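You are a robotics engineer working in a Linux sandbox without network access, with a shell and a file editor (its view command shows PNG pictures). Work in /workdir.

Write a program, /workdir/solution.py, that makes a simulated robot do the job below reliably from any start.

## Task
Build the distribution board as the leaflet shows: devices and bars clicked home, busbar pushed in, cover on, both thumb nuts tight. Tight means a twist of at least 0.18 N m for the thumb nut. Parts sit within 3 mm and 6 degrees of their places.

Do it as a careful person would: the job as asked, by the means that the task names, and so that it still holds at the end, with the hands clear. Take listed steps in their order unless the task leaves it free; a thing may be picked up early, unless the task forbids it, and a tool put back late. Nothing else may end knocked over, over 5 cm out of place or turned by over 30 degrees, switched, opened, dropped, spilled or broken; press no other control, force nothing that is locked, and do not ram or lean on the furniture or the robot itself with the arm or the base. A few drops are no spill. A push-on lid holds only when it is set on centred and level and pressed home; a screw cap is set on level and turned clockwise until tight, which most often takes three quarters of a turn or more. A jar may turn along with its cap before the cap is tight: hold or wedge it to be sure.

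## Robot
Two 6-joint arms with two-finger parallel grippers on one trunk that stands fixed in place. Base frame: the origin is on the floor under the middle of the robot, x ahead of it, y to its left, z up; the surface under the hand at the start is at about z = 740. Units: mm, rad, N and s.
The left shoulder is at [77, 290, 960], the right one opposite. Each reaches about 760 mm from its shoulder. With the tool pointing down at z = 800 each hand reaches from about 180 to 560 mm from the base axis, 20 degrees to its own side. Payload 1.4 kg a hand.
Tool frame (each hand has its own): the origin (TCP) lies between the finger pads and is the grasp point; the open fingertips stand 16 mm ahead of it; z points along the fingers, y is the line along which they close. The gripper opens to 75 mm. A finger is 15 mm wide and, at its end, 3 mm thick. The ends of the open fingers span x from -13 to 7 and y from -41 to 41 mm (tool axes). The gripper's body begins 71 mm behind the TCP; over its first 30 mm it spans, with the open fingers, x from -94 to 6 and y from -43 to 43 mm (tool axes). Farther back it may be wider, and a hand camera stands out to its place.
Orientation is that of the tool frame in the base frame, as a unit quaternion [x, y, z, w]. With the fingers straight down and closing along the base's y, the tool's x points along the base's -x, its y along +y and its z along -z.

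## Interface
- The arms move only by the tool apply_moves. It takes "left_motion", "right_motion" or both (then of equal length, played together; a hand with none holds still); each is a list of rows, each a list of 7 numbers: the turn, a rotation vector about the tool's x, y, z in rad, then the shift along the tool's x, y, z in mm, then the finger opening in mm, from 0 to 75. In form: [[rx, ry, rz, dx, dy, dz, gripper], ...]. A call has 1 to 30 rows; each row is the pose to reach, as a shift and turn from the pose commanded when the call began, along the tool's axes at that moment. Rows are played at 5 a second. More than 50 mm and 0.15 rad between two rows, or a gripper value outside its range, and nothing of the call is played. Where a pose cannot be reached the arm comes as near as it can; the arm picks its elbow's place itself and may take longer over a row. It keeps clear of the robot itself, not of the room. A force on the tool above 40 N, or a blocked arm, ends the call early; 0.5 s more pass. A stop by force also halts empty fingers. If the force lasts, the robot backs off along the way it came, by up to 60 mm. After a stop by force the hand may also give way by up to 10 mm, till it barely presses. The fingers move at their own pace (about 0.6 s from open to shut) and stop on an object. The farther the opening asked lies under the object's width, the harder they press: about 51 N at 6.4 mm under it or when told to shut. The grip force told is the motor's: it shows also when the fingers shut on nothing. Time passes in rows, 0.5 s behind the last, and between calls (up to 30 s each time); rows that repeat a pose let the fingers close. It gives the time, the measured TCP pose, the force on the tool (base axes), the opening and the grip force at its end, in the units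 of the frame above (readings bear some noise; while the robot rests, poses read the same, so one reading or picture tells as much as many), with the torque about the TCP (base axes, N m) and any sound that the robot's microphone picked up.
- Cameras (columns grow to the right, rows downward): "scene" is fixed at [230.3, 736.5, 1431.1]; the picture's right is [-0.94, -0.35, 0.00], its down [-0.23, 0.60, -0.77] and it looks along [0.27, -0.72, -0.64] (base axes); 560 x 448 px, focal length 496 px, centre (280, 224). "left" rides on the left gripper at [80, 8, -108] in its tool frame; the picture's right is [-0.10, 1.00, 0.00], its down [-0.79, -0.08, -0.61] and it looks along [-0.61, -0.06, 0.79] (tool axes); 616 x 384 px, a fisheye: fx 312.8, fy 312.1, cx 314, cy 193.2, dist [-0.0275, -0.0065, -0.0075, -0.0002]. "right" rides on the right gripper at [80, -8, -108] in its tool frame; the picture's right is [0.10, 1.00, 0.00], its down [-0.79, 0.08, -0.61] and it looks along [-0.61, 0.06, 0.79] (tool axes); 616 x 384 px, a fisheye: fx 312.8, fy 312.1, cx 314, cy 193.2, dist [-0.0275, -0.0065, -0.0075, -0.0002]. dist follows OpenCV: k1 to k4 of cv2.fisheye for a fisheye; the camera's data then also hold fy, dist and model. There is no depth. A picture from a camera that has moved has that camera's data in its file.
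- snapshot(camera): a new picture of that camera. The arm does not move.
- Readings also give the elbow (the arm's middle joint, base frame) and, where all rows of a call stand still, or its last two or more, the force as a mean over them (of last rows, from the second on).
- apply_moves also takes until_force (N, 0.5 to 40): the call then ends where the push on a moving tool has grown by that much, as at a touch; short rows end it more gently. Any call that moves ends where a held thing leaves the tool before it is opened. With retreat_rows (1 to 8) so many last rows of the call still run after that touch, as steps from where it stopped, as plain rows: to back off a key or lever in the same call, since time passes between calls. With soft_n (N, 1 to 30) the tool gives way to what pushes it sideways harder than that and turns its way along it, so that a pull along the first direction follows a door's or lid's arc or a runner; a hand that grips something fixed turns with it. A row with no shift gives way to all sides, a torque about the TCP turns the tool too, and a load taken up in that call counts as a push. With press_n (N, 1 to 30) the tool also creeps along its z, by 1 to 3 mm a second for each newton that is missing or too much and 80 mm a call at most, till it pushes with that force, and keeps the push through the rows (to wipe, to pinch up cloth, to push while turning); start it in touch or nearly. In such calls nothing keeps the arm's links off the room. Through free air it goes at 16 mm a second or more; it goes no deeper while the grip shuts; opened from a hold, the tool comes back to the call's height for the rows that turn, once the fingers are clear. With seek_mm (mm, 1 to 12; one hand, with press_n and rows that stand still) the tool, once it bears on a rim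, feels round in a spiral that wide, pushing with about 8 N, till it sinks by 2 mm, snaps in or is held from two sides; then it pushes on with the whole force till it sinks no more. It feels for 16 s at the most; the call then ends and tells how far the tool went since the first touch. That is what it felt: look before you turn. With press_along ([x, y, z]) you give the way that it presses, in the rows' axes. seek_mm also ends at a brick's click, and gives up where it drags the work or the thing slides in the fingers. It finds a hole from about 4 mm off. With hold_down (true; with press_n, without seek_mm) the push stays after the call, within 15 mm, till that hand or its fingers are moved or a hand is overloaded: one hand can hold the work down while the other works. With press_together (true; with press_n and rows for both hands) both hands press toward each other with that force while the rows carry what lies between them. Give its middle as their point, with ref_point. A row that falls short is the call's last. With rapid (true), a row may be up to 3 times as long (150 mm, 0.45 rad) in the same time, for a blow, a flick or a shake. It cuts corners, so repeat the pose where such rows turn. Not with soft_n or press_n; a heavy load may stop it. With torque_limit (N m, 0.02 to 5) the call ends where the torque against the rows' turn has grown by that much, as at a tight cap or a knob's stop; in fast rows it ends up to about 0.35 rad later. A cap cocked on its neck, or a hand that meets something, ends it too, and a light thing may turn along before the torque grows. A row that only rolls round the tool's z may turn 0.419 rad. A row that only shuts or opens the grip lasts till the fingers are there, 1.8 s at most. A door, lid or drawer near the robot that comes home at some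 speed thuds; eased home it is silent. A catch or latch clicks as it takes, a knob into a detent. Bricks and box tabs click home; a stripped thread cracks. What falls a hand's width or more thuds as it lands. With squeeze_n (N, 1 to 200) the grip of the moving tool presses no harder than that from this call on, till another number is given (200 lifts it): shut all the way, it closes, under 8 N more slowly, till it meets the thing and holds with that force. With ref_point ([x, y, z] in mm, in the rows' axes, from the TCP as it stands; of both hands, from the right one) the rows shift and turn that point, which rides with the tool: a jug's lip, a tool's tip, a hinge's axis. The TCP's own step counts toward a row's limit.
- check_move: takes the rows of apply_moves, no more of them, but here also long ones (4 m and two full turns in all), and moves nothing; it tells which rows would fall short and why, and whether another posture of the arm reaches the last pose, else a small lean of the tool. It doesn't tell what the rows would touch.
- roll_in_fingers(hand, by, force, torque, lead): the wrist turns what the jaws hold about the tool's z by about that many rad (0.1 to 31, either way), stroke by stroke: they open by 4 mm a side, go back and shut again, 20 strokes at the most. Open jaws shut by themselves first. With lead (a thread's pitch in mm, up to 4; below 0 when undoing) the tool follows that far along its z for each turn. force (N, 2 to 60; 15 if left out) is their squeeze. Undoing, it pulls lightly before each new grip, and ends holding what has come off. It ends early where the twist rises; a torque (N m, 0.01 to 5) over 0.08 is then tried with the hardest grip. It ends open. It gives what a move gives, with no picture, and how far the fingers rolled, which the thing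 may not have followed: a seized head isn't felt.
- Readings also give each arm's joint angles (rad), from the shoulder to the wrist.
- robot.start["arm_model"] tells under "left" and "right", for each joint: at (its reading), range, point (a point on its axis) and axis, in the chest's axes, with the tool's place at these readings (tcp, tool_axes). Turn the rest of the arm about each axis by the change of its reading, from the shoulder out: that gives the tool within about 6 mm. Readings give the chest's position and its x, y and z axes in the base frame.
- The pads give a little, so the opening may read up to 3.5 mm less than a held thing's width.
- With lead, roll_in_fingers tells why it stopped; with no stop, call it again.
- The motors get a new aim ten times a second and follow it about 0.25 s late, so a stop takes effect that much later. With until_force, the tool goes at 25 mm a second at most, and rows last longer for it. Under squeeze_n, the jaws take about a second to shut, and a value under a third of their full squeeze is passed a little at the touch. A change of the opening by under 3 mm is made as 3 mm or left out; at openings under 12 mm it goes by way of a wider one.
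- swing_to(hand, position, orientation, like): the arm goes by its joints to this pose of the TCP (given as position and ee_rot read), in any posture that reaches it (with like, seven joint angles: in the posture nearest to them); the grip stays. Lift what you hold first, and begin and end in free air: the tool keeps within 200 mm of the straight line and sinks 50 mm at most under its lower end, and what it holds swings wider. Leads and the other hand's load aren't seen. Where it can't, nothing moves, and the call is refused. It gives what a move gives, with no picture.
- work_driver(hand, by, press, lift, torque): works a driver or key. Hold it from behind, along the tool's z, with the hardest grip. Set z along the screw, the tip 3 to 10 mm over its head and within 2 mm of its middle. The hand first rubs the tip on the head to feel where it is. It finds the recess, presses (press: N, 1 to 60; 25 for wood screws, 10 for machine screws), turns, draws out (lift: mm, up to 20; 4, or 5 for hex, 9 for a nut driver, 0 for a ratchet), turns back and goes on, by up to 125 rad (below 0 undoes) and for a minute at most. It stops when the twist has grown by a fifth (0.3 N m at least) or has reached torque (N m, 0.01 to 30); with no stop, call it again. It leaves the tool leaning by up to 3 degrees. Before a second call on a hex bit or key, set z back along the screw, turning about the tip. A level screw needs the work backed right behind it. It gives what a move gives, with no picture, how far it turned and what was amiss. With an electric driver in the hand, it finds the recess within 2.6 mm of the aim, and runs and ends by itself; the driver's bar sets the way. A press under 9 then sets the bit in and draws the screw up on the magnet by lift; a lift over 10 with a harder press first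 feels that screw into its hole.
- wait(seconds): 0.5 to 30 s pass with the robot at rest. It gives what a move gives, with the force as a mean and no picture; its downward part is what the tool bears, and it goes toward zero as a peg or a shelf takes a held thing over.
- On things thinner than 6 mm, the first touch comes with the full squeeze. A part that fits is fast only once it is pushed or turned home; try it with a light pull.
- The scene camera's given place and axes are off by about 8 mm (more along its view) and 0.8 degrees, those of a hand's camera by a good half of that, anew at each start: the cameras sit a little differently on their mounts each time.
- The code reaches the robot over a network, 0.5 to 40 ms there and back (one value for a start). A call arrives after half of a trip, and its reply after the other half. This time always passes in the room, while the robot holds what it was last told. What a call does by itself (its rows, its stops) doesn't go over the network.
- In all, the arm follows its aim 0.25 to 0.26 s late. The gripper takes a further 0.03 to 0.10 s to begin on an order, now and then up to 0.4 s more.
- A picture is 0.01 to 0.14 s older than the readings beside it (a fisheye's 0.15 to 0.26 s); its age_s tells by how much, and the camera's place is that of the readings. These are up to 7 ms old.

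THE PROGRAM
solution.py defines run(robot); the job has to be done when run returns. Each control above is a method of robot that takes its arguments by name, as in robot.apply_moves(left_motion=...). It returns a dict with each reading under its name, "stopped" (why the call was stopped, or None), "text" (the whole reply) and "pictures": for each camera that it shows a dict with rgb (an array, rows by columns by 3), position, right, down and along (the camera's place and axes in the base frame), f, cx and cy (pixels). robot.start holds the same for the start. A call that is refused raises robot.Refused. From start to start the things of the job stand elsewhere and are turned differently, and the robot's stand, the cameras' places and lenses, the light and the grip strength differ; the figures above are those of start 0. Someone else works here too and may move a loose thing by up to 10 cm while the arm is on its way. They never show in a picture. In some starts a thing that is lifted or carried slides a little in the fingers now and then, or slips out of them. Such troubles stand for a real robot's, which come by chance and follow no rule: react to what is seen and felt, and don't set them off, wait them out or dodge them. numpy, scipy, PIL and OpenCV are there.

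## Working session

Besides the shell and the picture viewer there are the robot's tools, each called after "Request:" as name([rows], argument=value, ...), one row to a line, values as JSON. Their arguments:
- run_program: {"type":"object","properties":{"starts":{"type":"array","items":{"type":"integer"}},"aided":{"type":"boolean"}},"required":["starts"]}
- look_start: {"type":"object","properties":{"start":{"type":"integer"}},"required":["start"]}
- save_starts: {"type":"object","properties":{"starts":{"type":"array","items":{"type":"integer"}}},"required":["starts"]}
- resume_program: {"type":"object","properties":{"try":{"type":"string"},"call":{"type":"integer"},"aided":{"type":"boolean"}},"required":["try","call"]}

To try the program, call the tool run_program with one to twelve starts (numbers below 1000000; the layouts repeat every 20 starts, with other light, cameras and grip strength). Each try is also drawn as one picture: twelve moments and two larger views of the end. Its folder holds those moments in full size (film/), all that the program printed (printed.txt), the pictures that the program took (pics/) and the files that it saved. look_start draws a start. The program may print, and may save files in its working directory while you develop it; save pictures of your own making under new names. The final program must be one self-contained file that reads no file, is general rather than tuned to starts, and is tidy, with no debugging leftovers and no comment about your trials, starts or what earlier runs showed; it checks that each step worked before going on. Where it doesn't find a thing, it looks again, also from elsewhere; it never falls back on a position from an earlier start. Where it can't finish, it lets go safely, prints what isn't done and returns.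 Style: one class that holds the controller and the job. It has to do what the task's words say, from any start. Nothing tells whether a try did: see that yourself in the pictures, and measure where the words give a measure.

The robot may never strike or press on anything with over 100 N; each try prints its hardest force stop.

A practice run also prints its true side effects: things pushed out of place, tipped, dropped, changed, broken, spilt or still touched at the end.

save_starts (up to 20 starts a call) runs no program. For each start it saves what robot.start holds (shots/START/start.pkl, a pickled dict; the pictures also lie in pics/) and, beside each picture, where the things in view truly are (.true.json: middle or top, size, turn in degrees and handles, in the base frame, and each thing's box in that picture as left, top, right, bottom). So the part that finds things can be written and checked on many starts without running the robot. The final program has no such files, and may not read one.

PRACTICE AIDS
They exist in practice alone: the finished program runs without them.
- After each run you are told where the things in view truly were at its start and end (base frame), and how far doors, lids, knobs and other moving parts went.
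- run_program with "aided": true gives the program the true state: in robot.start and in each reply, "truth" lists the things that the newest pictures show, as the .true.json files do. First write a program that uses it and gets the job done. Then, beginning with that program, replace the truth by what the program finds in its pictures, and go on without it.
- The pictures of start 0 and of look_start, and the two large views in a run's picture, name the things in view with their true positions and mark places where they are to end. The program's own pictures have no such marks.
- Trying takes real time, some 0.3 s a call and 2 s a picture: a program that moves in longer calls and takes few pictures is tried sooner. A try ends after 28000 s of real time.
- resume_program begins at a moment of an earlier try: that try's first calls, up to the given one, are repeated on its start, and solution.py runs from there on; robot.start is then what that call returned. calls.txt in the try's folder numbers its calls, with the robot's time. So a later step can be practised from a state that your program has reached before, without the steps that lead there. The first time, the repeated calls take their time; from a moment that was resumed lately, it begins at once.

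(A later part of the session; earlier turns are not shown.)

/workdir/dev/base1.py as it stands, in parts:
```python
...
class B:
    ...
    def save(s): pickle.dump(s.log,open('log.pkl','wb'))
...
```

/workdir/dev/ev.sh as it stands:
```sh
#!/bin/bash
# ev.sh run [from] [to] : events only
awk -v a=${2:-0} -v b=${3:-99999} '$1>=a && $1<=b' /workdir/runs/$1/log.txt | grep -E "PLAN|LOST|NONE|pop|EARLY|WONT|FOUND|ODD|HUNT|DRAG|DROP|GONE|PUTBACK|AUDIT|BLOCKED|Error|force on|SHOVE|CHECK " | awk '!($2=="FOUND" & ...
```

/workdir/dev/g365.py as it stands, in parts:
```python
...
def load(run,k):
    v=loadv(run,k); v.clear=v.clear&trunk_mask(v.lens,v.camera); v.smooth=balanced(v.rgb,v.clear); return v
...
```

View /workdir/tmp/ends.png

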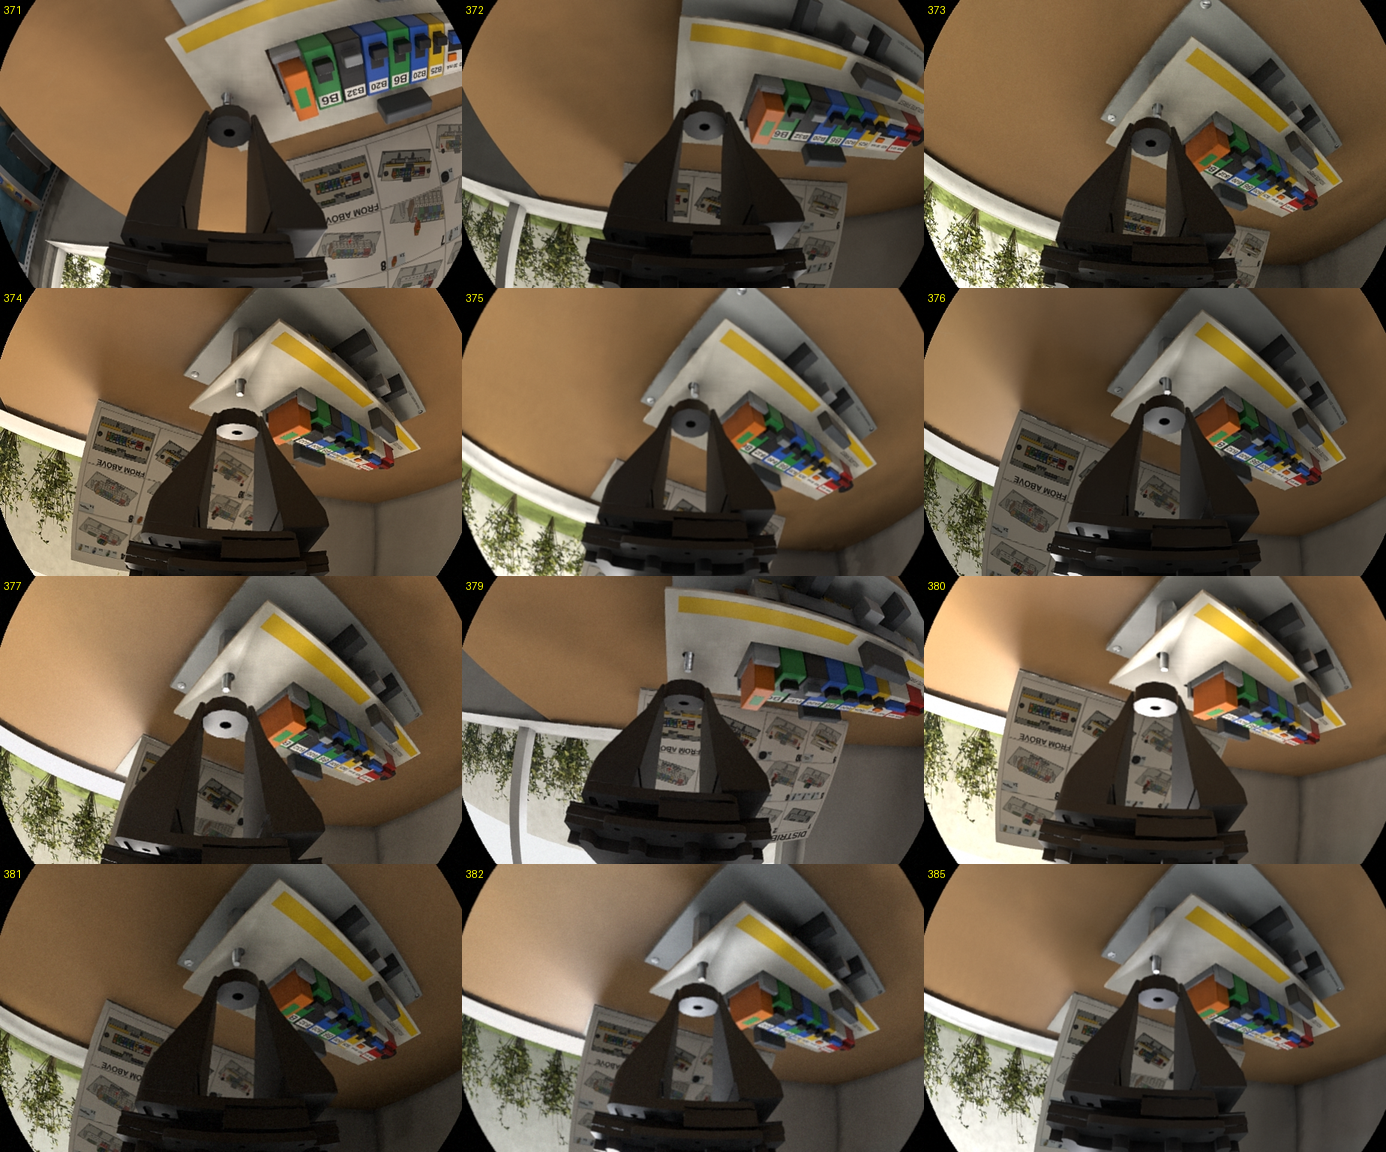

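```bash
cd /workdir && for s in 371 372 373 374 375 376 377 379 380 381 382 385; do echo "== $s: $(bash dev/ev.sh 051_start$s | grep -v -E 'PLAN|FOUND' | cut -c1-60 | tr '\n' ';')"; done; cmp solution.py tmp/final_1840.py && echo final
```

```text
== 371: 154.7 EARLY cover;154.7 DRAG cover R [658 -494.9 751.2] [-131.5 47.8 0] [0.4 -;196.8 EARLY busbar;1087.6 LOST end stop 0 52.0;1110.5 HUNT [553.2 -191.4 832.7] True;1110.5 EARLY end stop;
== 372: 163.7 ODD [560 176 740];191.5 EARLY main switch;191.5 DRAG main switch L [667.3 177 757.7] [-107.2 89.9 0] [;247 EARLY busbar;1198.8 LOST thumb nut 0 25.3;
== 373: 157.2 EARLY busbar;1032.5 PUTBACK cartridge True;
== 374: 172.6 EARLY busbar;172.6 DRAG busbar L [669.1 24.3 747] [-50 86.6 0] [0.5 -0.1 ;218.4 EARLY busbar;696.7 LOST blue 0 44.6;
== 375: 170 EARLY busbar;203.8 EARLY cartridge;756.5 #621 l 20 err [-1.6 1.9 -1.7] F [-2.5 2.3 -0.8] heard:;
== 376: 171.6 EARLY cover;171.6 DRAG cover R [675.4 -375.1 751.2] [-50 -86.6 0] [0.4 -;213.9 EARLY RCD;213.9 DRAG RCD L [737.5 219.6 757.7] [-56.3 20.5 0] [0.6 0.1;261.9 EARLY busbar;303.2 EARLY RCD;303.2 DRAG RCD L [690.1 234.8 757.7] [-30 0 0] [0.4 0 -0.9];355 EARLY RCD;355 DRAG RCD L [670.5 235.9 757.7] [-28.1 10.2 0] [0.3 0 -0.;1096.8 LOST socket 0 44.0;
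== 377: 170.2 EARLY busbar;199.1 LOST busbar 0 16;1194.1 PUTBACK cartridge True;
== 379: 150.5 EARLY RCD;183.8 EARLY cartridge;
== 380: 149.1 EARLY busbar;474.6 PUTBACK earth bar True;
== 381: 271.6 #195 l 5 err [8.5 -4.5 14.9] F [-0.5 1.9 -1.1] heard: ;565.4 LOST blue 0 44.6;682.6 LOST blue 0 44.6;1450.4 BLOCKED PICK;
== 382: 178.7 EARLY busbar;535.1 LOST RCD 0 46.0;779.2 LOST green 0 17.6;1039.3 LOST socket 0 44.0;
== 385: 158.6 EARLY socket;608.3 #479 r 1 err [-1.9 -1.9 -2.3] F [5.5 2.6 1.2] heard: p;
final
```

Request:
run_program(starts=[383,384,386,387,388,389,390,391,392,393,394,395])

```text
start 383: the program ran to its end; ended at 1569 s after 1182 calls; force stops 0; side effects: none; picture: runs/052_start383/film.png
truly, at the start (base frame, mm): comb busbar middle [643.0, -132.0, 747.0], turned -90.0 degrees; board cover middle [622.0, -460.0, 751.0], turned 173.0 degrees; main switch middle [341.0, 158.0, 758.0], turned -116.0 degrees; earth leakage breaker middle [460.0, 121.0, 758.0], turned 157.0 degrees; circuit breaker middle [553.0, 290.0, 777.0], turned -70.0 degrees; circuit breaker middle [638.0, 31.0, 777.0], turned -95.0 degrees; circuit breaker middle [487.0, 188.0, 777.0], turned -85.0 degrees; circuit breaker middle [420.0, 325.0, 777.0], turned -81.0 degrees; circuit breaker middle [408.0, 251.0, 777.0], turned -117.0 degrees; circuit breaker middle [596.0, 200.0, 777.0], turned -94.0 degrees; arrester socket middle [310.0, -96.0, 749.0], turned 161.0 degrees; end stop middle [598.0, -286.0, 745.0], turned -133.0 degrees; arrester cartridge middle [339.0, -305.0, 747.0], turned 86.0 degrees; neutral bar middle [488.0, -293.0, 747.0], turned -174.0 degrees; earth bar middle [643.0, 133.0, 747.0], turned 147.0 degrees; thumb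 nut middle [359.0, -226.0, 746.0], turned -79.0 degrees
truly, at the end (base frame, mm): comb busbar middle [448.0, -91.0, 776.0], turned -90.0 degrees; board cover middle [494.0, -81.0, 809.0], turned -90.0 degrees; main switch middle [495.0, 6.0, 788.0], turned -90.0 degrees; earth leakage breaker middle [495.0, -30.0, 788.0], turned -90.0 degrees; circuit breaker middle [495.0, -57.0, 788.0], turned -90.0 degrees; circuit breaker middle [495.0, -111.0, 788.0], turned -90.0 degrees; circuit breaker middle [495.0, -93.0, 788.0], turned -90.0 degrees; circuit breaker middle [495.0, -75.0, 788.0], turned -90.0 degrees; circuit breaker middle [495.0, -129.0, 788.0], turned -90.0 degrees; circuit breaker middle [495.0, -147.0, 788.0], turned -90.0 degrees; arrester socket middle [495.0, -165.0, 782.0], turned -90.0 degrees; end stop middle [495.0, -179.0, 768.0], turned -90.0 degrees; arrester cartridge middle [495.0, -165.0, 813.0], turned -91.0 degrees; thumb nut middle [495.0, 52.0, 807.0], turned -90.0 degrees; thumb nut middle [495.0, -212.0, 807.0], turned 154.0 degrees

start 384: the program ran to its end; ended at 1790 s after 1321 calls; force stops 0; side effects: none; picture: runs/052_start384/film.png
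truly, at the start (base frame, mm): comb busbar middle [616.0, -75.0, 747.0], turned 90.0 degrees; board cover middle [474.0, -458.0, 751.0], turned 18.0 degrees; main switch middle [298.0, 58.0, 758.0], turned -174.0 degrees; earth leakage breaker middle [639.0, 382.0, 758.0], turned 172.0 degrees; circuit breaker middle [598.0, 172.0, 777.0], turned -89.0 degrees; circuit breaker middle [601.0, 120.0, 777.0], turned -71.0 degrees; circuit breaker middle [476.0, 187.0, 777.0], turned -100.0 degrees; circuit breaker middle [351.0, 262.0, 777.0], turned -82.0 degrees; circuit breaker middle [330.0, 217.0, 777.0], turned -89.0 degrees; circuit breaker middle [497.0, 124.0, 777.0], turned -124.0 degrees; arrester socket middle [261.0, -148.0, 749.0], turned -134.0 degrees; end stop middle [343.0, -139.0, 745.0], turned 11.0 degrees; arrester cartridge middle [520.0, -292.0, 747.0], turned 100.0 degrees; neutral bar middle [645.0, -289.0, 747.0], turned 164.0 degrees; earth bar middle [616.0, 225.0, 747.0], turned 171.0 degrees; thumb nut middle [560.0, -243.0, 746.0], turned 14.0 degrees
truly, at the end (base frame, mm): comb busbar middle [448.0, -93.0, 776.0], turned -90.0 degrees; board cover middle [496.0, -81.0, 809.0], turned -90.0 degrees; main switch middle [495.0, 6.0, 788.0], turned -90.0 degrees; earth leakage breaker middle [495.0, -30.0, 788.0], turned -90.0 degrees; circuit breaker middle [495.0, -57.0, 788.0], turned -90.0 degrees; circuit breaker middle [495.0, -111.0, 788.0], turned -90.0 degrees; circuit breaker middle [495.0, -147.0, 788.0], turned -90.0 degrees; circuit breaker middle [495.0, -75.0, 788.0], turned -90.0 degrees; circuit breaker middle [495.0, -129.0, 788.0], turned -90.0 degrees; circuit breaker middle [495.0, -93.0, 788.0], turned -90.0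 degrees; arrester socket middle [495.0, -165.0, 782.0], turned -90.0 degrees; end stop middle [495.0, -179.0, 768.0], turned -91.0 degrees; arrester cartridge middle [495.0, -166.0, 813.0], turned -91.0 degrees; thumb nut middle [495.0, 52.0, 807.0], turned -61.0 degrees; thumb nut middle [495.0, -212.0, 807.0], turned 54.0 degrees

start 386: the program ran to its end; ended at 2314 s after 1822 calls; force stops 0; side effects: none; picture: runs/052_start386/film.png
truly, at the start (base frame, mm): comb busbar middle [624.0, -80.0, 747.0], turned 86.0 degrees; board cover middle [632.0, -418.0, 751.0], turned -12.0 degrees; main switch middle [506.0, 442.0, 758.0], turned 59.0 degrees; earth leakage breaker middle [666.0, 278.0, 758.0], turned -36.0 degrees; circuit breaker middle [454.0, 365.0, 777.0], turned -92.0 degrees; circuit breaker middle [556.0, 160.0, 777.0], turned -114.0 degrees; circuit breaker middle [353.0, 220.0, 777.0], turned -68.0 degrees; circuit breaker middle [531.0, 325.0, 777.0], turned -83.0 degrees; circuit breaker middle [369.0, 269.0, 777.0], turned -94.0 degrees; circuit breaker middle [479.0, 266.0, 777.0], turned -102.0 degrees; arrester socket middle [319.0, 30.0, 749.0], turned 96.0 degrees; end stop middle [325.0, -217.0, 745.0], turned -167.0 degrees; arrester cartridge middle [353.0, -115.0, 747.0], turned -177.0 degrees; neutral bar middle [608.0, -245.0, 747.0], turned -1.0 degrees; earth bar middle [470.0, 190.0, 747.0], turned 48.0 degrees; thumb nut middle [686.0, -286.0, 746.0], turned -170.0 degrees
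truly, at the end (base frame, mm): comb busbar middle [448.0, -43.0, 776.0], turned -90.0 degrees; board cover middle [495.0, -31.0, 809.0], turned -90.0 degrees; main switch middle [495.0, 56.0, 788.0], turned -90.0 degrees; earth leakage breaker middle [495.0, 20.0, 788.0], turned -90.0 degrees; circuit breaker middle [495.0, -7.0, 788.0], turned -91.0 degrees; circuit breaker middle [495.0, -25.0, 788.0], turned -90.0 degrees; circuit breaker middle [495.0, -97.0, 788.0], turned -90.0 degrees; circuit breaker middle [495.0, -61.0, 788.0], turned -90.0 degrees; circuit breaker middle [495.0, -79.0, 788.0], turned -90.0 degrees; circuit breaker middle [495.0, -43.0, 788.0], turned -90.0 degrees; arrester socket middle [495.0, -115.0, 782.0], turned -90.0 degrees; arrester cartridge middle [495.0, -116.0, 814.0], turned -90.0 degrees; thumb nut middle [495.0, -162.0, 807.0], turned 118.0 degrees; thumb nut middle [495.0, 102.0, 807.0], turned 19.0 degrees

start 387: the program ran to its end; ended at 1750 s after 1318 calls; force stops 0; side effects: none; picture: runs/052_start387/film.png
truly, at the start (base frame, mm): comb busbar middle [635.0, 103.0, 747.0], turned 99.0 degrees; board cover middle [632.0, -332.0, 751.0], turned 34.0 degrees; main switch middle [334.0, 1.0, 758.0], turned 176.0 degrees; earth leakage breaker middle [444.0, 489.0, 758.0], turned -161.0 degrees; circuit breaker middle [580.0, 406.0, 777.0], turned -108.0 degrees; circuit breaker middle [466.0, 236.0, 777.0], turned -87.0 degrees; circuit breaker middle [570.0, 256.0, 777.0], turned -65.0 degrees; circuit breaker middle [352.0, 306.0, 777.0], turned -68.0 degrees; circuit breaker middle [335.0, 242.0, 777.0], turned -94.0 degrees; circuit breaker middle [442.0, 324.0, 777.0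], turned -127.0 degrees; arrester socket middle [336.0, -170.0, 749.0], turned 120.0 degrees; end stop middle [329.0, -89.0, 745.0], turned 21.0 degrees; arrester cartridge middle [338.0, -281.0, 747.0], turned 64.0 degrees; neutral bar middle [649.0, -145.0, 747.0], turned -29.0 degrees; earth bar middle [328.0, 111.0, 747.0], turned 14.0 degrees; thumb nut middle [498.0, -158.0, 746.0], turned -129.0 degrees
truly, at the end (base frame, mm): comb busbar middle [448.0, 6.0, 776.0], turned -90.0 degrees; board cover middle [495.0, 19.0, 809.0], turned -90.0 degrees; main switch middle [495.0, 106.0, 788.0], turned -90.0 degrees; earth leakage breaker middle [495.0, 70.0, 788.0], turned -90.0 degrees; circuit breaker middle [495.0, 43.0, 788.0], turned -90.0 degrees; circuit breaker middle [495.0, 25.0, 788.0], turned -90.0 degrees; circuit breaker middle [495.0, 7.0, 788.0], turned -90.0 degrees; circuit breaker middle [495.0, -11.0, 788.0], turned -90.0 degrees; circuit breaker middle [495.0, -29.0, 788.0], turned -90.0 degrees; circuit breaker middle [495.0, -47.0, 788.0], turned -89.0 degrees; arrester socket middle [495.0, -65.0, 782.0], turned -90.0 degrees; end stop middle [495.0, -79.0, 768.0], turned -90.0 degrees; arrester cartridge middle [495.0, -65.0, 813.0], turned -90.0 degrees; thumb nut middle [495.0, 152.0, 807.0], turned 0.0 degrees; thumb nut middle [495.0, -112.0, 807.0], turned -124.0 degrees; folded orange t-shirt middle [-33.0, 739.0, 769.0], turned 1.0 degrees

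start 388: the program ran to its end; ended at 1738 s after 1296 calls; force stops 0; side effects: none; picture: runs/052_start388/film.png
truly, at the start (base frame, mm): comb busbar middle [626.0, -170.0, 747.0], turned -97.0 degrees; board cover middle [585.0, -380.0, 751.0], turned -4.0 degrees; main switch middle [432.0, 438.0, 758.0], turned 68.0 degrees; earth leakage breaker middle [250.0, 282.0, 758.0], turned -107.0 degrees; circuit breaker middle [572.0, 353.0, 777.0], turned -116.0 degrees; circuit breaker middle [538.0, 153.0, 777.0], turned -87.0 degrees; circuit breaker middle [431.0, 169.0, 777.0], turned -92.0 degrees; circuit breaker middle [468.0, 351.0, 777.0], turned -81.0 degrees; circuit breaker middle [452.0, 262.0, 777.0], turned -90.0 degrees; circuit breaker middle [529.0, 215.0, 777.0], turned -90.0 degrees; arrester socket middle [242.0, -88.0, 749.0], turned -113.0 degrees; end stop middle [330.0, 74.0, 745.0], turned -8.0 degrees; arrester cartridge middle [308.0, 1.0, 747.0], turned 136.0 degrees; neutral bar middle [470.0, -215.0, 747.0], turned 18.0 degrees; earth bar middle [621.0, -2.0, 747.0], turned -89.0 degrees; thumb nut middle [386.0, -254.0, 746.0], turned 36.0 degrees
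truly, at the end (base frame, mm): comb busbar middle [448.0, -43.0, 776.0], turned -90.0 degrees; board cover middle [495.0, -31.0, 809.0], turned -90.0 degrees; main switch middle [495.0, 56.0, 788.0], turned -90.0 degrees; earth leakage breaker middle [495.0, 20.0, 788.0], turned -90.0 degrees; circuit breaker middle [495.0, -7.0, 788.0], turned -90.0 degrees; circuit breaker middle [495.0, -25.0, 788.0], turned -90.0 degrees; circuit breaker middle [495.0, -97.0, 788.0], turned -90.0 degrees; circuit breaker middle [495.0, -61.0, 788.0], turned -90.0 degrees; circuit breaker middle [495.0, -79.0, 788.0], turned -90.0 degrees; circuit breaker middle [495.0, -43.0, 788.0], turned -90.0 degrees; arrester socket middle [495.0, -115.0, 782.0], turned -90.0 degrees; arrester cartridge middle [495.0, -115.0, 813.0], turned -90.0 degrees; thumb nut middle [495.0, 102.0, 807.0], turned 69.0 degrees; thumb nut middle [495.0, -162.0, 807.0], turned -180.0 degrees; folded orange t-shirt middle [-33.0, 689.0, 769.0], turned 1.0 degrees

start 389: the program ran to its end; ended at 1493 s after 1133 calls; force stops 0; side effects: none; picture: runs/052_start389/film.png
truly, at the start (base frame, mm): comb busbar middle [625.0, -40.0, 747.0], turned 96.0 degrees; board cover middle [506.0, -412.0, 751.0], turned 8.0 degrees; main switch middle [361.0, 163.0, 777.0], turned -81.0 degrees; earth leakage breaker middle [575.0, 216.0, 777.0], turned -85.0 degrees; circuit breaker middle [568.0, 328.0, 777.0], turned -82.0 degrees; circuit breaker middle [569.0, 165.0, 777.0], turned -84.0 degrees; circuit breaker middle [407.0, 215.0, 777.0], turned -84.0 degrees; circuit breaker middle [451.0, 376.0, 777.0], turned -63.0 degrees; circuit breaker middle [385.0, 314.0,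 777.0], turned -81.0 degrees; circuit breaker middle [532.0, 281.0, 777.0], turned -95.0 degrees; arrester socket middle [324.0, 37.0, 749.0], turned 24.0 degrees; end stop middle [554.0, -232.0, 745.0], turned -98.0 degrees; arrester cartridge middle [737.0, -284.0, 747.0], turned 35.0 degrees; neutral bar middle [511.0, -294.0, 747.0], turned -172.0 degrees; earth bar middle [653.0, 310.0, 747.0], turned 13.0 degrees; thumb nut middle [315.0, -131.0, 746.0], turned -113.0 degrees
truly, at the end (base frame, mm): comb busbar middle [448.0, -43.0, 776.0], turned -90.0 degrees; board cover middle [495.0, -31.0, 809.0], turned -90.0 degrees; main switch middle [495.0, 56.0, 788.0], turned -90.0 degrees; earth leakage breaker middle [495.0, 20.0, 788.0], turned -90.0 degrees; circuit breaker middle [495.0, -7.0, 788.0], turned -90.0 degrees; circuit breaker middle [495.0, -25.0, 788.0], turned -90.0 degrees; circuit breaker middle [495.0, -97.0, 788.0], turned -90.0 degrees; circuit breaker middle [495.0, -61.0, 788.0], turned -90.0 degrees; circuit breaker middle [495.0, -79.0, 788.0], turned -90.0 degrees; circuit breaker middle [495.0, -43.0, 788.0], turned -90.0 degrees; arrester socket middle [495.0, -115.0, 782.0], turned -90.0 degrees; arrester cartridge middle [495.0, -115.0, 813.0], turned -90.0 degrees; thumb nut middle [495.0, 102.0, 807.0], turned -128.0 degrees; thumb nut middle [495.0, -162.0, 807.0], turned -79.0 degrees

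start 390: the program ran to its end; ended at 1692 s after 1294 calls; force stops 0; side effects: none; picture: runs/052_start390/film.png
truly, at the start (base frame, mm): comb busbar middle [625.0, -110.0, 747.0], turned 80.0 degrees; board cover middle [555.0, -367.0, 751.0], turned 0.0 degrees; main switch middle [562.0, 438.0, 758.0], turned -178.0 degrees; earth leakage breaker middle [587.0, 221.0, 777.0], turned -87.0 degrees; circuit breaker middle [581.0, 325.0, 777.0], turned -110.0 degrees; circuit breaker middle [590.0, 150.0, 777.0], turned -97.0 degrees; circuit breaker middle [405.0, 197.0, 777.0], turned -76.0 degrees; circuit breaker middle [419.0, 376.0, 777.0], turned -115.0 degrees; circuit breaker middle [462.0, 320.0, 777.0], turned -92.0 degrees; circuit breaker middle [459.0, 271.0, 777.0], turned -82.0 degrees; arrester socket middle [332.0, -153.0, 749.0], turned -123.0 degrees; end stop middle [422.0, -463.0, 745.0], turned -165.0 degrees; arrester cartridge middle [523.0, -254.0, 747.0], turned 58.0 degrees; neutral bar middle [342.0, -329.0, 747.0], turned -68.0 degrees; earth bar middle [320.0, 73.0, 747.0], turned -139.0 degrees; thumb nut middle [349.0, -11.0, 746.0], turned 53.0 degrees
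truly, at the end (base frame, mm): comb busbar middle [448.0, -44.0, 776.0], turned -90.0 degrees; board cover middle [495.0, -31.0, 809.0], turned -90.0 degrees; main switch middle [495.0, 56.0, 788.0], turned -90.0 degrees; earth leakage breaker middle [495.0, 20.0, 788.0], turned -90.0 degrees; circuit breaker middle [495.0, -7.0, 788.0], turned -90.0 degrees; circuit breaker middle [495.0, -61.0, 788.0], turned -90.0 degrees; circuit breaker middle [495.0, -97.0, 788.0], turned -90.0 degrees; circuit breaker middle [495.0, -25.0, 788.0], turned -90.0 degrees; circuit breaker middle [495.0, -79.0, 788.0], turned -90.0 degrees; circuit breaker middle [495.0, -43.0, 788.0], turned -90.0 degrees; arrester socket middle [495.0, -115.0, 782.0], turned -90.0 degrees; end stop middle [495.0, -129.0, 768.0], turned -90.0 degrees; arrester cartridge middle [495.0, -115.0, 813.0], turned -90.0 degrees; thumb nut middle [495.0, 102.0, 807.0], turned 66.0 degrees; thumb nut middle [495.0, -162.0, 807.0], turned -93.0 degrees

start 391: the program ran to its end; ended at 2282 s after 1706 calls; force stops 0; side effects: none; picture: runs/052_start391/film.png
truly, at the start (base frame, mm): comb busbar middle [661.0, -84.0, 747.0], turned 91.0 degrees; board cover middle [656.0, -487.0, 751.0], turned 0.0 degrees; main switch middle [533.0, 364.0, 758.0], turned 118.0 degrees; earth leakage breaker middle [709.0, 340.0, 758.0], turned -179.0 degrees; circuit breaker middle [627.0, 269.0, 777.0], turned -92.0 degrees; circuit breaker middle [604.0, 161.0, 777.0], turned -82.0 degrees; circuit breaker middle [480.0, 153.0, 777.0], turned -99.0 degrees; circuit breaker middle [369.0, 209.0, 777.0], turned -91.0 degrees; circuit breaker middle [473.0, 219.0, 777.0], turned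 -93.0 degrees; circuit breaker middle [529.0, 278.0, 777.0], turned -104.0 degrees; arrester socket middle [418.0, -82.0, 749.0], turned -168.0 degrees; end stop middle [385.0, 62.0, 745.0], turned 62.0 degrees; arrester cartridge middle [456.0, -323.0, 747.0], turned 5.0 degrees; neutral bar middle [629.0, -267.0, 747.0], turned -156.0 degrees; earth bar middle [292.0, 120.0, 747.0], turned -91.0 degrees; thumb nut middle [347.0, -200.0, 746.0], turned 179.0 degrees
truly, at the end (base frame, mm): comb busbar middle [497.0, -93.0, 776.0], turned -91.0 degrees; board cover middle [546.0, -80.0, 809.0], turned -90.0 degrees; main switch middle [545.0, 6.0, 788.0], turned -90.0 degrees; earth leakage breaker middle [545.0, -30.0, 788.0], turned -90.0 degrees; circuit breaker middle [545.0, -57.0, 788.0], turned -90.0 degrees; circuit breaker middle [545.0, -111.0, 788.0], turned -90.0 degrees; circuit breaker middle [545.0, -93.0, 788.0], turned -89.0 degrees; circuit breaker middle [545.0, -75.0, 788.0], turned -90.0 degrees; circuit breaker middle [545.0, -129.0, 788.0], turned -89.0 degrees; circuit breaker middle [545.0, -147.0, 788.0], turned -90.0 degrees; arrester socket middle [545.0, -165.0, 782.0], turned -90.0 degrees; end stop middle [545.0, -179.0, 768.0], turned 90.0 degrees; arrester cartridge middle [545.0, -166.0, 813.0], turned -90.0 degrees; thumb nut middle [545.0, -212.0, 807.0], turned -178.0 degrees; thumb nut middle [545.0, 52.0, 807.0], turned 81.0 degrees

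start 392: the program ran to its end; ended at 1806 s after 1365 calls; force stops 0; side effects: none; picture: runs/052_start392/film.png
truly, at the start (base frame, mm): comb busbar middle [638.0, -38.0, 747.0], turned -99.0 degrees; board cover middle [619.0, -477.0, 751.0], turned -13.0 degrees; main switch middle [670.0, 149.0, 758.0], turned -36.0 degrees; earth leakage breaker middle [548.0, 127.0, 777.0], turned -85.0 degrees; circuit breaker middle [441.0, 268.0, 777.0], turned -82.0 degrees; circuit breaker middle [495.0, 73.0, 777.0], turned -96.0 degrees; circuit breaker middle [451.0, 127.0, 777.0], turned -97.0 degrees; circuit breaker middle [347.0, 188.0, 777.0], turned -92.0 degrees; circuit breaker middle [439.0, 186.0, 777.0], turned -60.0 degrees; circuit breaker middle [630.0, 63.0, 777.0], turned -76.0 degrees; arrester socket middle [366.0, -186.0, 749.0], turned 108.0 degrees; end stop middle [634.0, -284.0, 745.0], turned 118.0 degrees; arrester cartridge middle [363.0, -98.0, 747.0], turned 3.0 degrees; neutral bar middle [626.0, -196.0, 747.0], turned 59.0 degrees; earth bar middle [302.0, -46.0, 747.0], turned -173.0 degrees; thumb nut middle [568.0, -334.0, 746.0], turned 52.0 degrees
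truly, at the end (base frame, mm): comb busbar middle [448.0, -142.0, 776.0], turned -90.0 degrees; board cover middle [496.0, -130.0, 809.0], turned -90.0 degrees; main switch middle [495.0, -44.0, 788.0], turned -90.0 degrees; earth leakage breaker middle [495.0, -80.0, 788.0], turned -90.0 degrees; circuit breaker middle [495.0, -107.0, 788.0], turned -90.0 degrees; circuit breaker middle [495.0, -125.0, 788.0], turned -90.0 degrees; circuit breaker middle [495.0, -143.0, 788.0], turned -90.0 degrees; circuit breaker middle [495.0, -161.0, 788.0], turned -90.0 degrees; circuit breaker middle [495.0, -179.0, 788.0], turned -90.0 degrees; circuit breaker middle [495.0, -197.0, 788.0], turned -90.0 degrees; arrester socket middle [495.0, -215.0, 782.0], turned -90.0 degrees; end stop middle [495.0, -229.0, 768.0], turned -90.0 degrees; arrester cartridge middle [495.0, -215.0, 813.0], turned -91.0 degrees; earth bar middle [559.0, -185.0, 759.0], turned 90.0 degrees; thumb nut middle [495.0, -262.0, 807.0], turned 7.0 degrees; thumb nut middle [495.0, 2.0, 807.0], turned 4.0 degrees

start 393: the program ran to its end; ended at 1658 s after 1257 calls; force stops 0; side effects: none; picture: runs/052_start393/film.png
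truly, at the start (base frame, mm): comb busbar middle [616.0, 151.0, 747.0], turned 108.0 degrees; board cover middle [638.0, -362.0, 751.0], turned 159.0 degrees; main switch middle [298.0, -68.0, 758.0], turned -31.0 degrees; earth leakage breaker middle [481.0, 505.0, 758.0], turned 81.0 degrees; circuit breaker middle [612.0, 381.0, 777.0], turned -90.0 degrees; circuit breaker middle [522.0, 244.0, 777.0], turned -87.0 degrees; circuit breaker middle [318.0, 151.0, 777.0], turned -114.0 degrees; circuit breaker middle [499.0, 412.0, 777.0], turned -105.0 degrees; circuit breaker middle [408.0, 259.0, 777.0], turned -55.0 degrees; circuit breaker middle [440.0, 331.0, 777.0], turned -111.0 degrees; arrester socket middle [338.0, 48.0, 749.0], turned -34.0 degrees; end stop middle [611.0, -184.0, 745.0], turned -112.0 degrees; arrester cartridge middle [293.0, -243.0, 747.0], turned -177.0 degrees; neutral bar middle [490.0, -223.0, 747.0], turned -3.0 degrees; earth bar middle [601.0, 308.0, 747.0], turned 180.0 degrees; thumb nut middle [267.0, -157.0, 746.0], turned -124.0 degrees
truly, at the end (base frame, mm): comb busbar middle [448.0, 6.0, 776.0], turned -90.0 degrees; board cover middle [495.0, 19.0, 809.0], turned -90.0 degrees; main switch middle [495.0, 106.0, 788.0], turned -90.0 degrees; earth leakage breaker middle [495.0, 70.0, 788.0], turned -91.0 degrees; circuit breaker middle [495.0, 43.0, 788.0], turned -90.0 degrees; circuit breaker middle [495.0, 25.0, 788.0], turned -90.0 degrees; circuit breaker middle [495.0, 7.0, 788.0], turned -90.0 degrees; circuit breaker middle [495.0, -11.0, 788.0], turned -90.0 degrees; circuit breaker middle [495.0, -29.0, 788.0], turned -90.0 degrees; circuit breaker middle [495.0, -47.0, 788.0], turned -90.0 degrees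; arrester socket middle [495.0, -65.0, 782.0], turned -90.0 degrees; end stop middle [495.0, -79.0, 768.0], turned -90.0 degrees; arrester cartridge middle [495.0, -65.0, 813.0], turned -90.0 degrees; thumb nut middle [495.0, 152.0, 807.0], turned -109.0 degrees; thumb nut middle [495.0, -112.0, 807.0], turned 156.0 degrees; folded orange t-shirt middle [-33.0, 739.0, 769.0], turned 1.0 degrees

start 394: the program ran to its end; ended at 1526 s after 1145 calls; force stops 0; side effects: none; picture: runs/052_start394/film.png
truly, at the start (base frame, mm): comb busbar middle [668.0, 24.0, 747.0], turned 93.0 degrees; board cover middle [456.0, -391.0, 751.0], turned 6.0 degrees; main switch middle [649.0, 227.0, 758.0], turned 17.0 degrees; earth leakage breaker middle [465.0, 508.0, 758.0], turned 62.0 degrees; circuit breaker middle [660.0, 337.0, 777.0], turned -89.0 degrees; circuit breaker middle [512.0, 229.0, 777.0], turned -68.0 degrees; circuit breaker middle [330.0, 249.0, 777.0], turned -106.0 degrees; circuit breaker middle [552.0, 401.0, 777.0], turned -124.0 degrees; circuit breaker middle [464.0, 308.0, 777.0], turned -86.0 degrees; circuit breaker middle [542.0, 347.0, 777.0], turned -89.0 degrees; arrester socket middle [304.0, -7.0, 749.0], turned -88.0 degrees; end stop middle [387.0, -84.0, 745.0], turned -177.0 degrees; arrester cartridge middle [460.0, -254.0, 747.0], turned 131.0 degrees; neutral bar middle [317.0, -156.0, 747.0], turned 29.0 degrees; earth bar middle [385.0, 76.0, 747.0], turned 85.0 degrees; thumb nut middle [276.0, -96.0, 746.0], turned -130.0 degrees
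truly, at the end (base frame, mm): comb busbar middle [284.0, 128.0, 747.0], turned 29.0 degrees; board cover middle [456.0, -391.0, 751.0], turned 6.0 degrees; main switch middle [495.0, 106.0, 788.0], turned -90.0 degrees; earth leakage breaker middle [495.0, 70.0, 788.0], turned -90.0 degrees; circuit breaker middle [495.0, 43.0, 788.0], turned -90.0 degrees; circuit breaker middle [495.0, -11.0, 788.0], turned -90.0 degrees; circuit breaker middle [495.0, 7.0, 788.0], turned -90.0 degrees; circuit breaker middle [495.0, 25.0, 788.0], turned -90.0 degrees; circuit breaker middle [495.0, -29.0, 788.0], turned -90.0 degrees; circuit breaker middle [895.0, 327.0, 749.0], turned 153.0 degrees; arrester socket middle [304.0, -7.0, 749.0], turned -88.0 degrees; end stop middle [387.0, -84.0, 745.0], turned -177.0 degrees; arrester cartridge middle [460.0, -254.0, 747.0], turned 131.0 degrees; neutral bar middle [559.0, 75.0, 759.0], turned 90.0 degrees; earth bar middle [559.0, -35.0, 759.0], turned -90.0 degrees; thumb nut middle [276.0, -96.0, 746.0], turned -130.0 degrees
Not done: green breaker
Not done: arrester socket
Not done: end stop
Not done: arrester cartridge
Not done: busbar
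Not done: cover
Not done: thumb nut
Not done: thumb nut

start 395: the program ran to its end; ended at 1624 s after 1221 calls; force stops 0; side effects: none; picture: runs/052_start395/film.png
truly, at the start (base frame, mm): comb busbar middle [619.0, 12.0, 747.0], turned 91.0 degrees; board cover middle [539.0, -370.0, 751.0], turned -153.0 degrees; main switch middle [345.0, 327.0, 758.0], turned -80.0 degrees; earth leakage breaker middle [330.0, 115.0, 758.0], turned -87.0 degrees; circuit breaker middle [593.0, 419.0, 777.0], turned -73.0 degrees; circuit breaker middle [560.0, 242.0, 777.0], turned -89.0 degrees; circuit breaker middle [366.0, 225.0, 777.0], turned -112.0 degrees; circuit breaker middle [391.0, 408.0, 777.0], turned -71.0 degrees; circuit breaker middle [510.0, 280.0, 777.0], turned -88.0 degrees; circuit breaker middle [455.0, 340.0, 777.0], turned -109.0 degrees; arrester socket middle [289.0, -74.0, 749.0], turned -80.0 degrees; end stop middle [456.0, -186.0, 745.0], turned 38.0 degrees; arrester cartridge middle [665.0, -19.0, 747.0], turned 174.0 degrees; neutral bar middle [360.0, 19.0, 747.0], turned -101.0 degrees; earth bar middle [483.0, 427.0, 747.0], turned -129.0 degrees; thumb nut middle [708.0, -182.0, 746.0], turned 163.0 degrees
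truly, at the end (base frame, mm): comb busbar middle [448.0, 6.0, 776.0], turned -90.0 degrees; board cover middle [496.0, 19.0, 809.0], turned -90.0 degrees; main switch middle [495.0, 106.0, 788.0], turned -90.0 degrees; earth leakage breaker middle [495.0, 70.0, 788.0], turned -90.0 degrees; circuit breaker middle [495.0, 43.0, 788.0], turned -90.0 degrees; circuit breaker middle [495.0, 25.0, 788.0], turned -90.0 degrees; circuit breaker middle [495.0, 7.0, 788.0], turned -90.0 degrees; circuit breaker middle [495.0, -11.0, 788.0], turned -90.0 degrees; circuit breaker middle [495.0, -29.0, 788.0], turned -90.0 degrees; circuit breaker middle [495.0, -47.0, 788.0], turned -90.0 degrees; arrester socket middle [495.0, -65.0, 782.0], turned -90.0 degrees; end stop middle [495.0, -79.0, 768.0], turned -90.0 degrees; arrester cartridge middle [495.0, -65.0, 813.0], turned -91.0 degrees; thumb nut middle [495.0, -112.0, 807.0], turned 149.0 degrees; thumb nut middle [495.0, 152.0, 807.0], turned 173.0 degrees
```

```bash
cd /workdir
ls runs/052_start394 runs/052_start394/film; wc -l runs/052_start394/calls.txt; head -5 runs/052_start394/calls.txt; cat runs/052_start394/printed.txt; grep -n -i -E "thud|pop|left the|slid" runs/052_start394/calls.txt | head; ls runs/052_start394/pics | wc -l
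```

```text
runs/052_start394:
calls.txt
film
film.png
pics
printed.txt
solution.py

runs/052_start394/film:
00_0s.png
01_35s.png
02_86s.png
03_153s.png
04_227s.png
05_368s.png
06_506s.png
07_772s.png
08_927s.png
09_1084s.png
10_1341s.png
11_1526s.png
1145 runs/052_start394/calls.txt
1 3.0 s apply_moves
2 3.9 s apply_moves
3 5.4 s apply_moves
4 6.5 s apply_moves
5 7.2 s apply_moves
Not done: green breaker
Not done: arrester socket
Not done: end stop
Not done: arrester cartridge
Not done: busbar
Not done: cover
Not done: thumb nut
Not done: thumb nut
364
```

View /workdir/runs/052_start394/film.png

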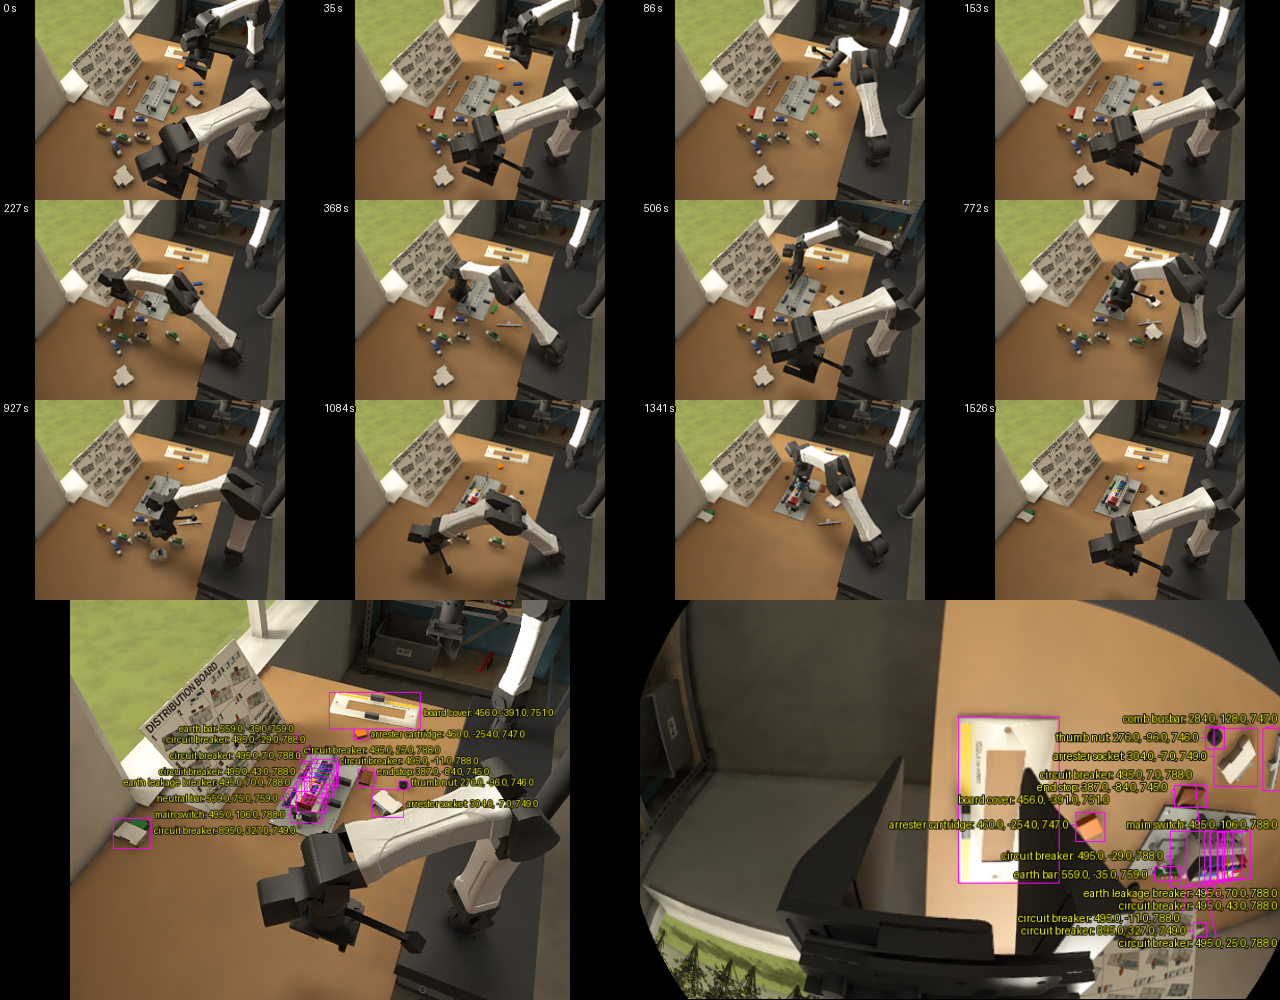

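```bash
cd /workdir && awk '$2>1040 && $2<1345' runs/052_start394/calls.txt | awk '{printf "%s:%s:%s ", $1,int($2),substr($4,1,2)} END{print ""}' | fold -w 4000 | head -3; ls runs/052_start394/pics/*.png | awk -F/ '{print $NF}' | sort -n | awk -F_ '$1>760' | tr '\n' ' '
```

```text
809:1041:ap 810:1042:ap 811:1042:sn 812:1043:ap 813:1043:ap 814:1044:ap 815:1045:ap 816:1046:ap 817:1047:ap 818:1048:ap 819:1049:ap 820:1050:ap 821:1051:ap 822:1053:ap 823:1055:ap 824:1055:ap 825:1055:sn 826:1058:ap 827:1059:ap 828:1059:sn 829:1060:ap 830:1061:ap 831:1062:ap 832:1062:sn 833:1064:ap 834:1065:ap 835:1066:ap 836:1066:sn 837:1068:ap 838:1069:ap 839:1069:sn 840:1071:ap 841:1072:ap 842:1072:sn 843:1080:ap 844:1081:ap 845:1081:ap 846:1081:sn 847:1084:ap 848:1085:ap 849:1085:sn 850:1086:ap 851:1086:ap 852:1087:ap 853:1088:ap 854:1089:ap 855:1090:ap 856:1091:ap 857:1095:ap 858:1096:ap 859:1096:sn 860:1097:ap 861:1097:ap 862:1098:ap 863:1100:ap 864:1101:ap 865:1102:ap 866:1103:ap 867:1107:ap 868:1108:ap 869:1108:sn 870:1109:ap 871:1110:ap 872:1111:ap 873:1111:ap 874:1112:ap 875:1113:ap 876:1114:ap 877:1120:ap 878:1120:ap 879:1121:ap 880:1121:sn 881:1122:ap 882:1123:ap 883:1124:ap 884:1124:ap 885:1125:ap 886:1126:ap 887:1126:ap 888:1127:ap 889:1128:ap 890:1129:ap 891:1129:ap 892:1130:ap 893:1131:ap 894:1133:ap 895:1133:ap 896:1134:ap 897:1135:ap 898:1136:ap 899:1137:ap 900:1138:ap 901:1139:ap 902:1140:ap 903:1140:sn 904:1143:ap 905:1144:ap 906:1144:sn 907:1145:ap 908:1146:ap 909:1147:ap 910:1147:ap 911:1149:ap 912:1149:ap 913:1150:ap 914:1152:ap 915:1153:ap 916:1154:ap 917:1155:ap 918:1157:ap 919:1158:ap 920:1158:sn 921:1160:ap 922:1161:ap 923:1161:sn 924:1163:ap 925:1164:ap 926:1164:ap 927:1164:sn 928:1167:ap 929:1168:ap 930:1168:sn 931:1170:ap 932:1171:ap 933:1172:ap 934:1172:sn 935:1175:ap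 936:1175:ap 937:1176:ap 938:1176:sn 939:1185:ap 940:1186:ap 941:1187:ap 942:1187:sn 943:1195:ap 944:1196:ap 945:1196:sn 946:1197:ap 947:1198:ap 948:1199:ap 949:1199:ap 950:1200:ap 951:1202:ap 952:1202:ap 953:1203:ap 954:1208:ap 955:1209:ap 956:1209:sn 957:1210:ap 958:1211:ap 959:1212:ap 960:1212:ap 961:1213:ap 962:1214:ap 963:1215:ap 964:1215:ap 965:1216:ap 966:1217:ap 967:1217:ap 968:1218:ap 969:1220:ap 970:1221:ap 971:1221:ap 972:1222:ap 973:1223:ap 974:1224:ap 975:1225:ap 976:1226:ap 977:1227:ap 978:1228:ap 979:1228:sn 980:1231:ap 981:1231:ap 982:1231:sn 983:1233:ap 984:1233:ap 985:1234:ap 986:1235:ap 987:1236:ap 988:1237:ap 989:1238:ap 990:1239:ap 991:1245:ap 992:1247:ap 993:1248:ap 994:1248:sn 995:1249:ap 996:1249:ap 997:1251:ap 998:1251:ap 999:1252:ap 1000:1254:ap 1001:1257:ap 1002:1257:ap 1003:1257:sn 1004:1258:ap 1005:1259:ap 1006:1260:ap 1007:1261:ap 1008:1262:ap 1009:1263:ap 1010:1268:ap 1011:1271:ap 1012:1272:ap 1013:1272:sn 1014:1273:ap 1015:1273:ap 1016:1276:ap 1017:1277:ap 1018:1278:ap 1019:1279:ap 1020:1284:ap 1021:1287:ap 1022:1288:ap 1023:1288:sn 1024:1289:ap 1025:1290:ap 1026:1291:ap 1027:1292:ap 1028:1293:ap 1029:1294:ap 1030:1297:ap 1031:1298:ap 1032:1298:sn 1033:1299:ap 1034:1299:ap 1035:1300:ap 1036:1301:ap 1037:1302:ap 1038:1302:ap 1039:1303:ap 1040:1304:ap 1041:1304:ap 1042:1305:ap 1043:1306:ap 1044:1307:ap 1045:1307:ap 1046:1308:ap 1047:1310:ap 1048:1311:ap 1049:1311:ap 1050:1312:ap 1051:1313:ap 1052:1314:ap 1053:1315:ap 1054:1316:ap 1055:1317:ap 1056:1318:ap 1057:1318:sn 1058:1323:ap 1059:1326:ap 1060:1327:ap 1061:1327:sn 1062:1328:ap 1063:1329:ap 1064:1329:ap 1065:1331:ap 1066:1331:ap 1067:1332:ap 1068:1338:ap 1069:1339:ap 1070:1339:ap 1071:1339:sn 1072:1340:ap 1073:1341:ap 1074:1342:ap 1075:1342:ap 1076:1343:ap 1077:1344:ap 
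762_left.png 765_left.png 768_left.png 778_left.png 804_left.png 807_left.png 810_left.png 820_left.png 829_left.png 838_left.png 861_left.png 864_left.png 878_left.png 881_left.png 885_left.png 889_left.png 892_left.png 895_left.png 899_left.png 903_left.png 913_left.png 923_left.png 934_left.png 957_left.png 961_left.png 975_left.png 978_left.png 982_left.png 985_left.png 989_left.png 993_left.png 997_left.png 1000_left.png 1012_left.png 1035_left.png 1038_left.png 1050_left.png 1059_left.png 1069_left.png 1080_right.png 1089_right.png 1114_right.png 1118_left.png 1128_left.png 1152_left.png 1155_left.png 1159_left.png 1163_left.png 1168_left.png 1173_left.png 1177_left.png 1182_left.png 1187_left.png 1191_left.png 1195_left.png 1199_left.png 1204_left.png 
```

```bash
cd /workdir && cat > /tmp/mont.py <<'E'
import sys,glob,os,json,numpy as np
from PIL import Image,ImageDraw
d=sys.argv[1]; a,b=int(sys.argv[2]),int(sys.argv[3]); cols=int(sys.argv[4]) if len(sys.argv)>4 else 4
ps=sorted([p for p in glob.glob(d+'/pics/*.png') if a<=int(os.path.basename(p).split('_')[0])<=b],key=lambda p:int(os.path.basename(p).split('_')[0]))
W=1400//cols;H=W*384//616
M=Image.new('RGB',(W*cols,H*((len(ps)+cols-1)//cols)))
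for k,p in enumerate(ps):
    j=json.load(open(p[:-3]+'json'))
    im=Image.open(p).convert('RGB').resize((W,H),Image.LANCZOS)
    ImageDraw.Draw(im).text((4,4),os.path.basename(p)[:-4]+' '+str(np.round(j['position']).astype(int)),fill=(255,255,0))
    M.paste(im,(k%cols*W,k//cols*H))
M.save('tmp/m.png')
E
cp /tmp/mont.py dev/mont2.py; python dev/mont2.py runs/052_start394 878 1128 5; cat runs/052_start394/pics/903_left.json | head -c 600
```

```text
{"position": [434.5, 492.1, 870.3], "right": [0.6193, 0.7847, 0.0277], "down": [0.2843, -0.2569, 0.9237], "along": [0.7319, -0.5642, -0.3821], "f": 312.8, "cx": 314.0, "cy": 193.2, "fy": 312.1, "dist": [-0.0275, -0.0065, -0.0075, -0.0002], "model": "fisheye", "age_s": 0.172}
```

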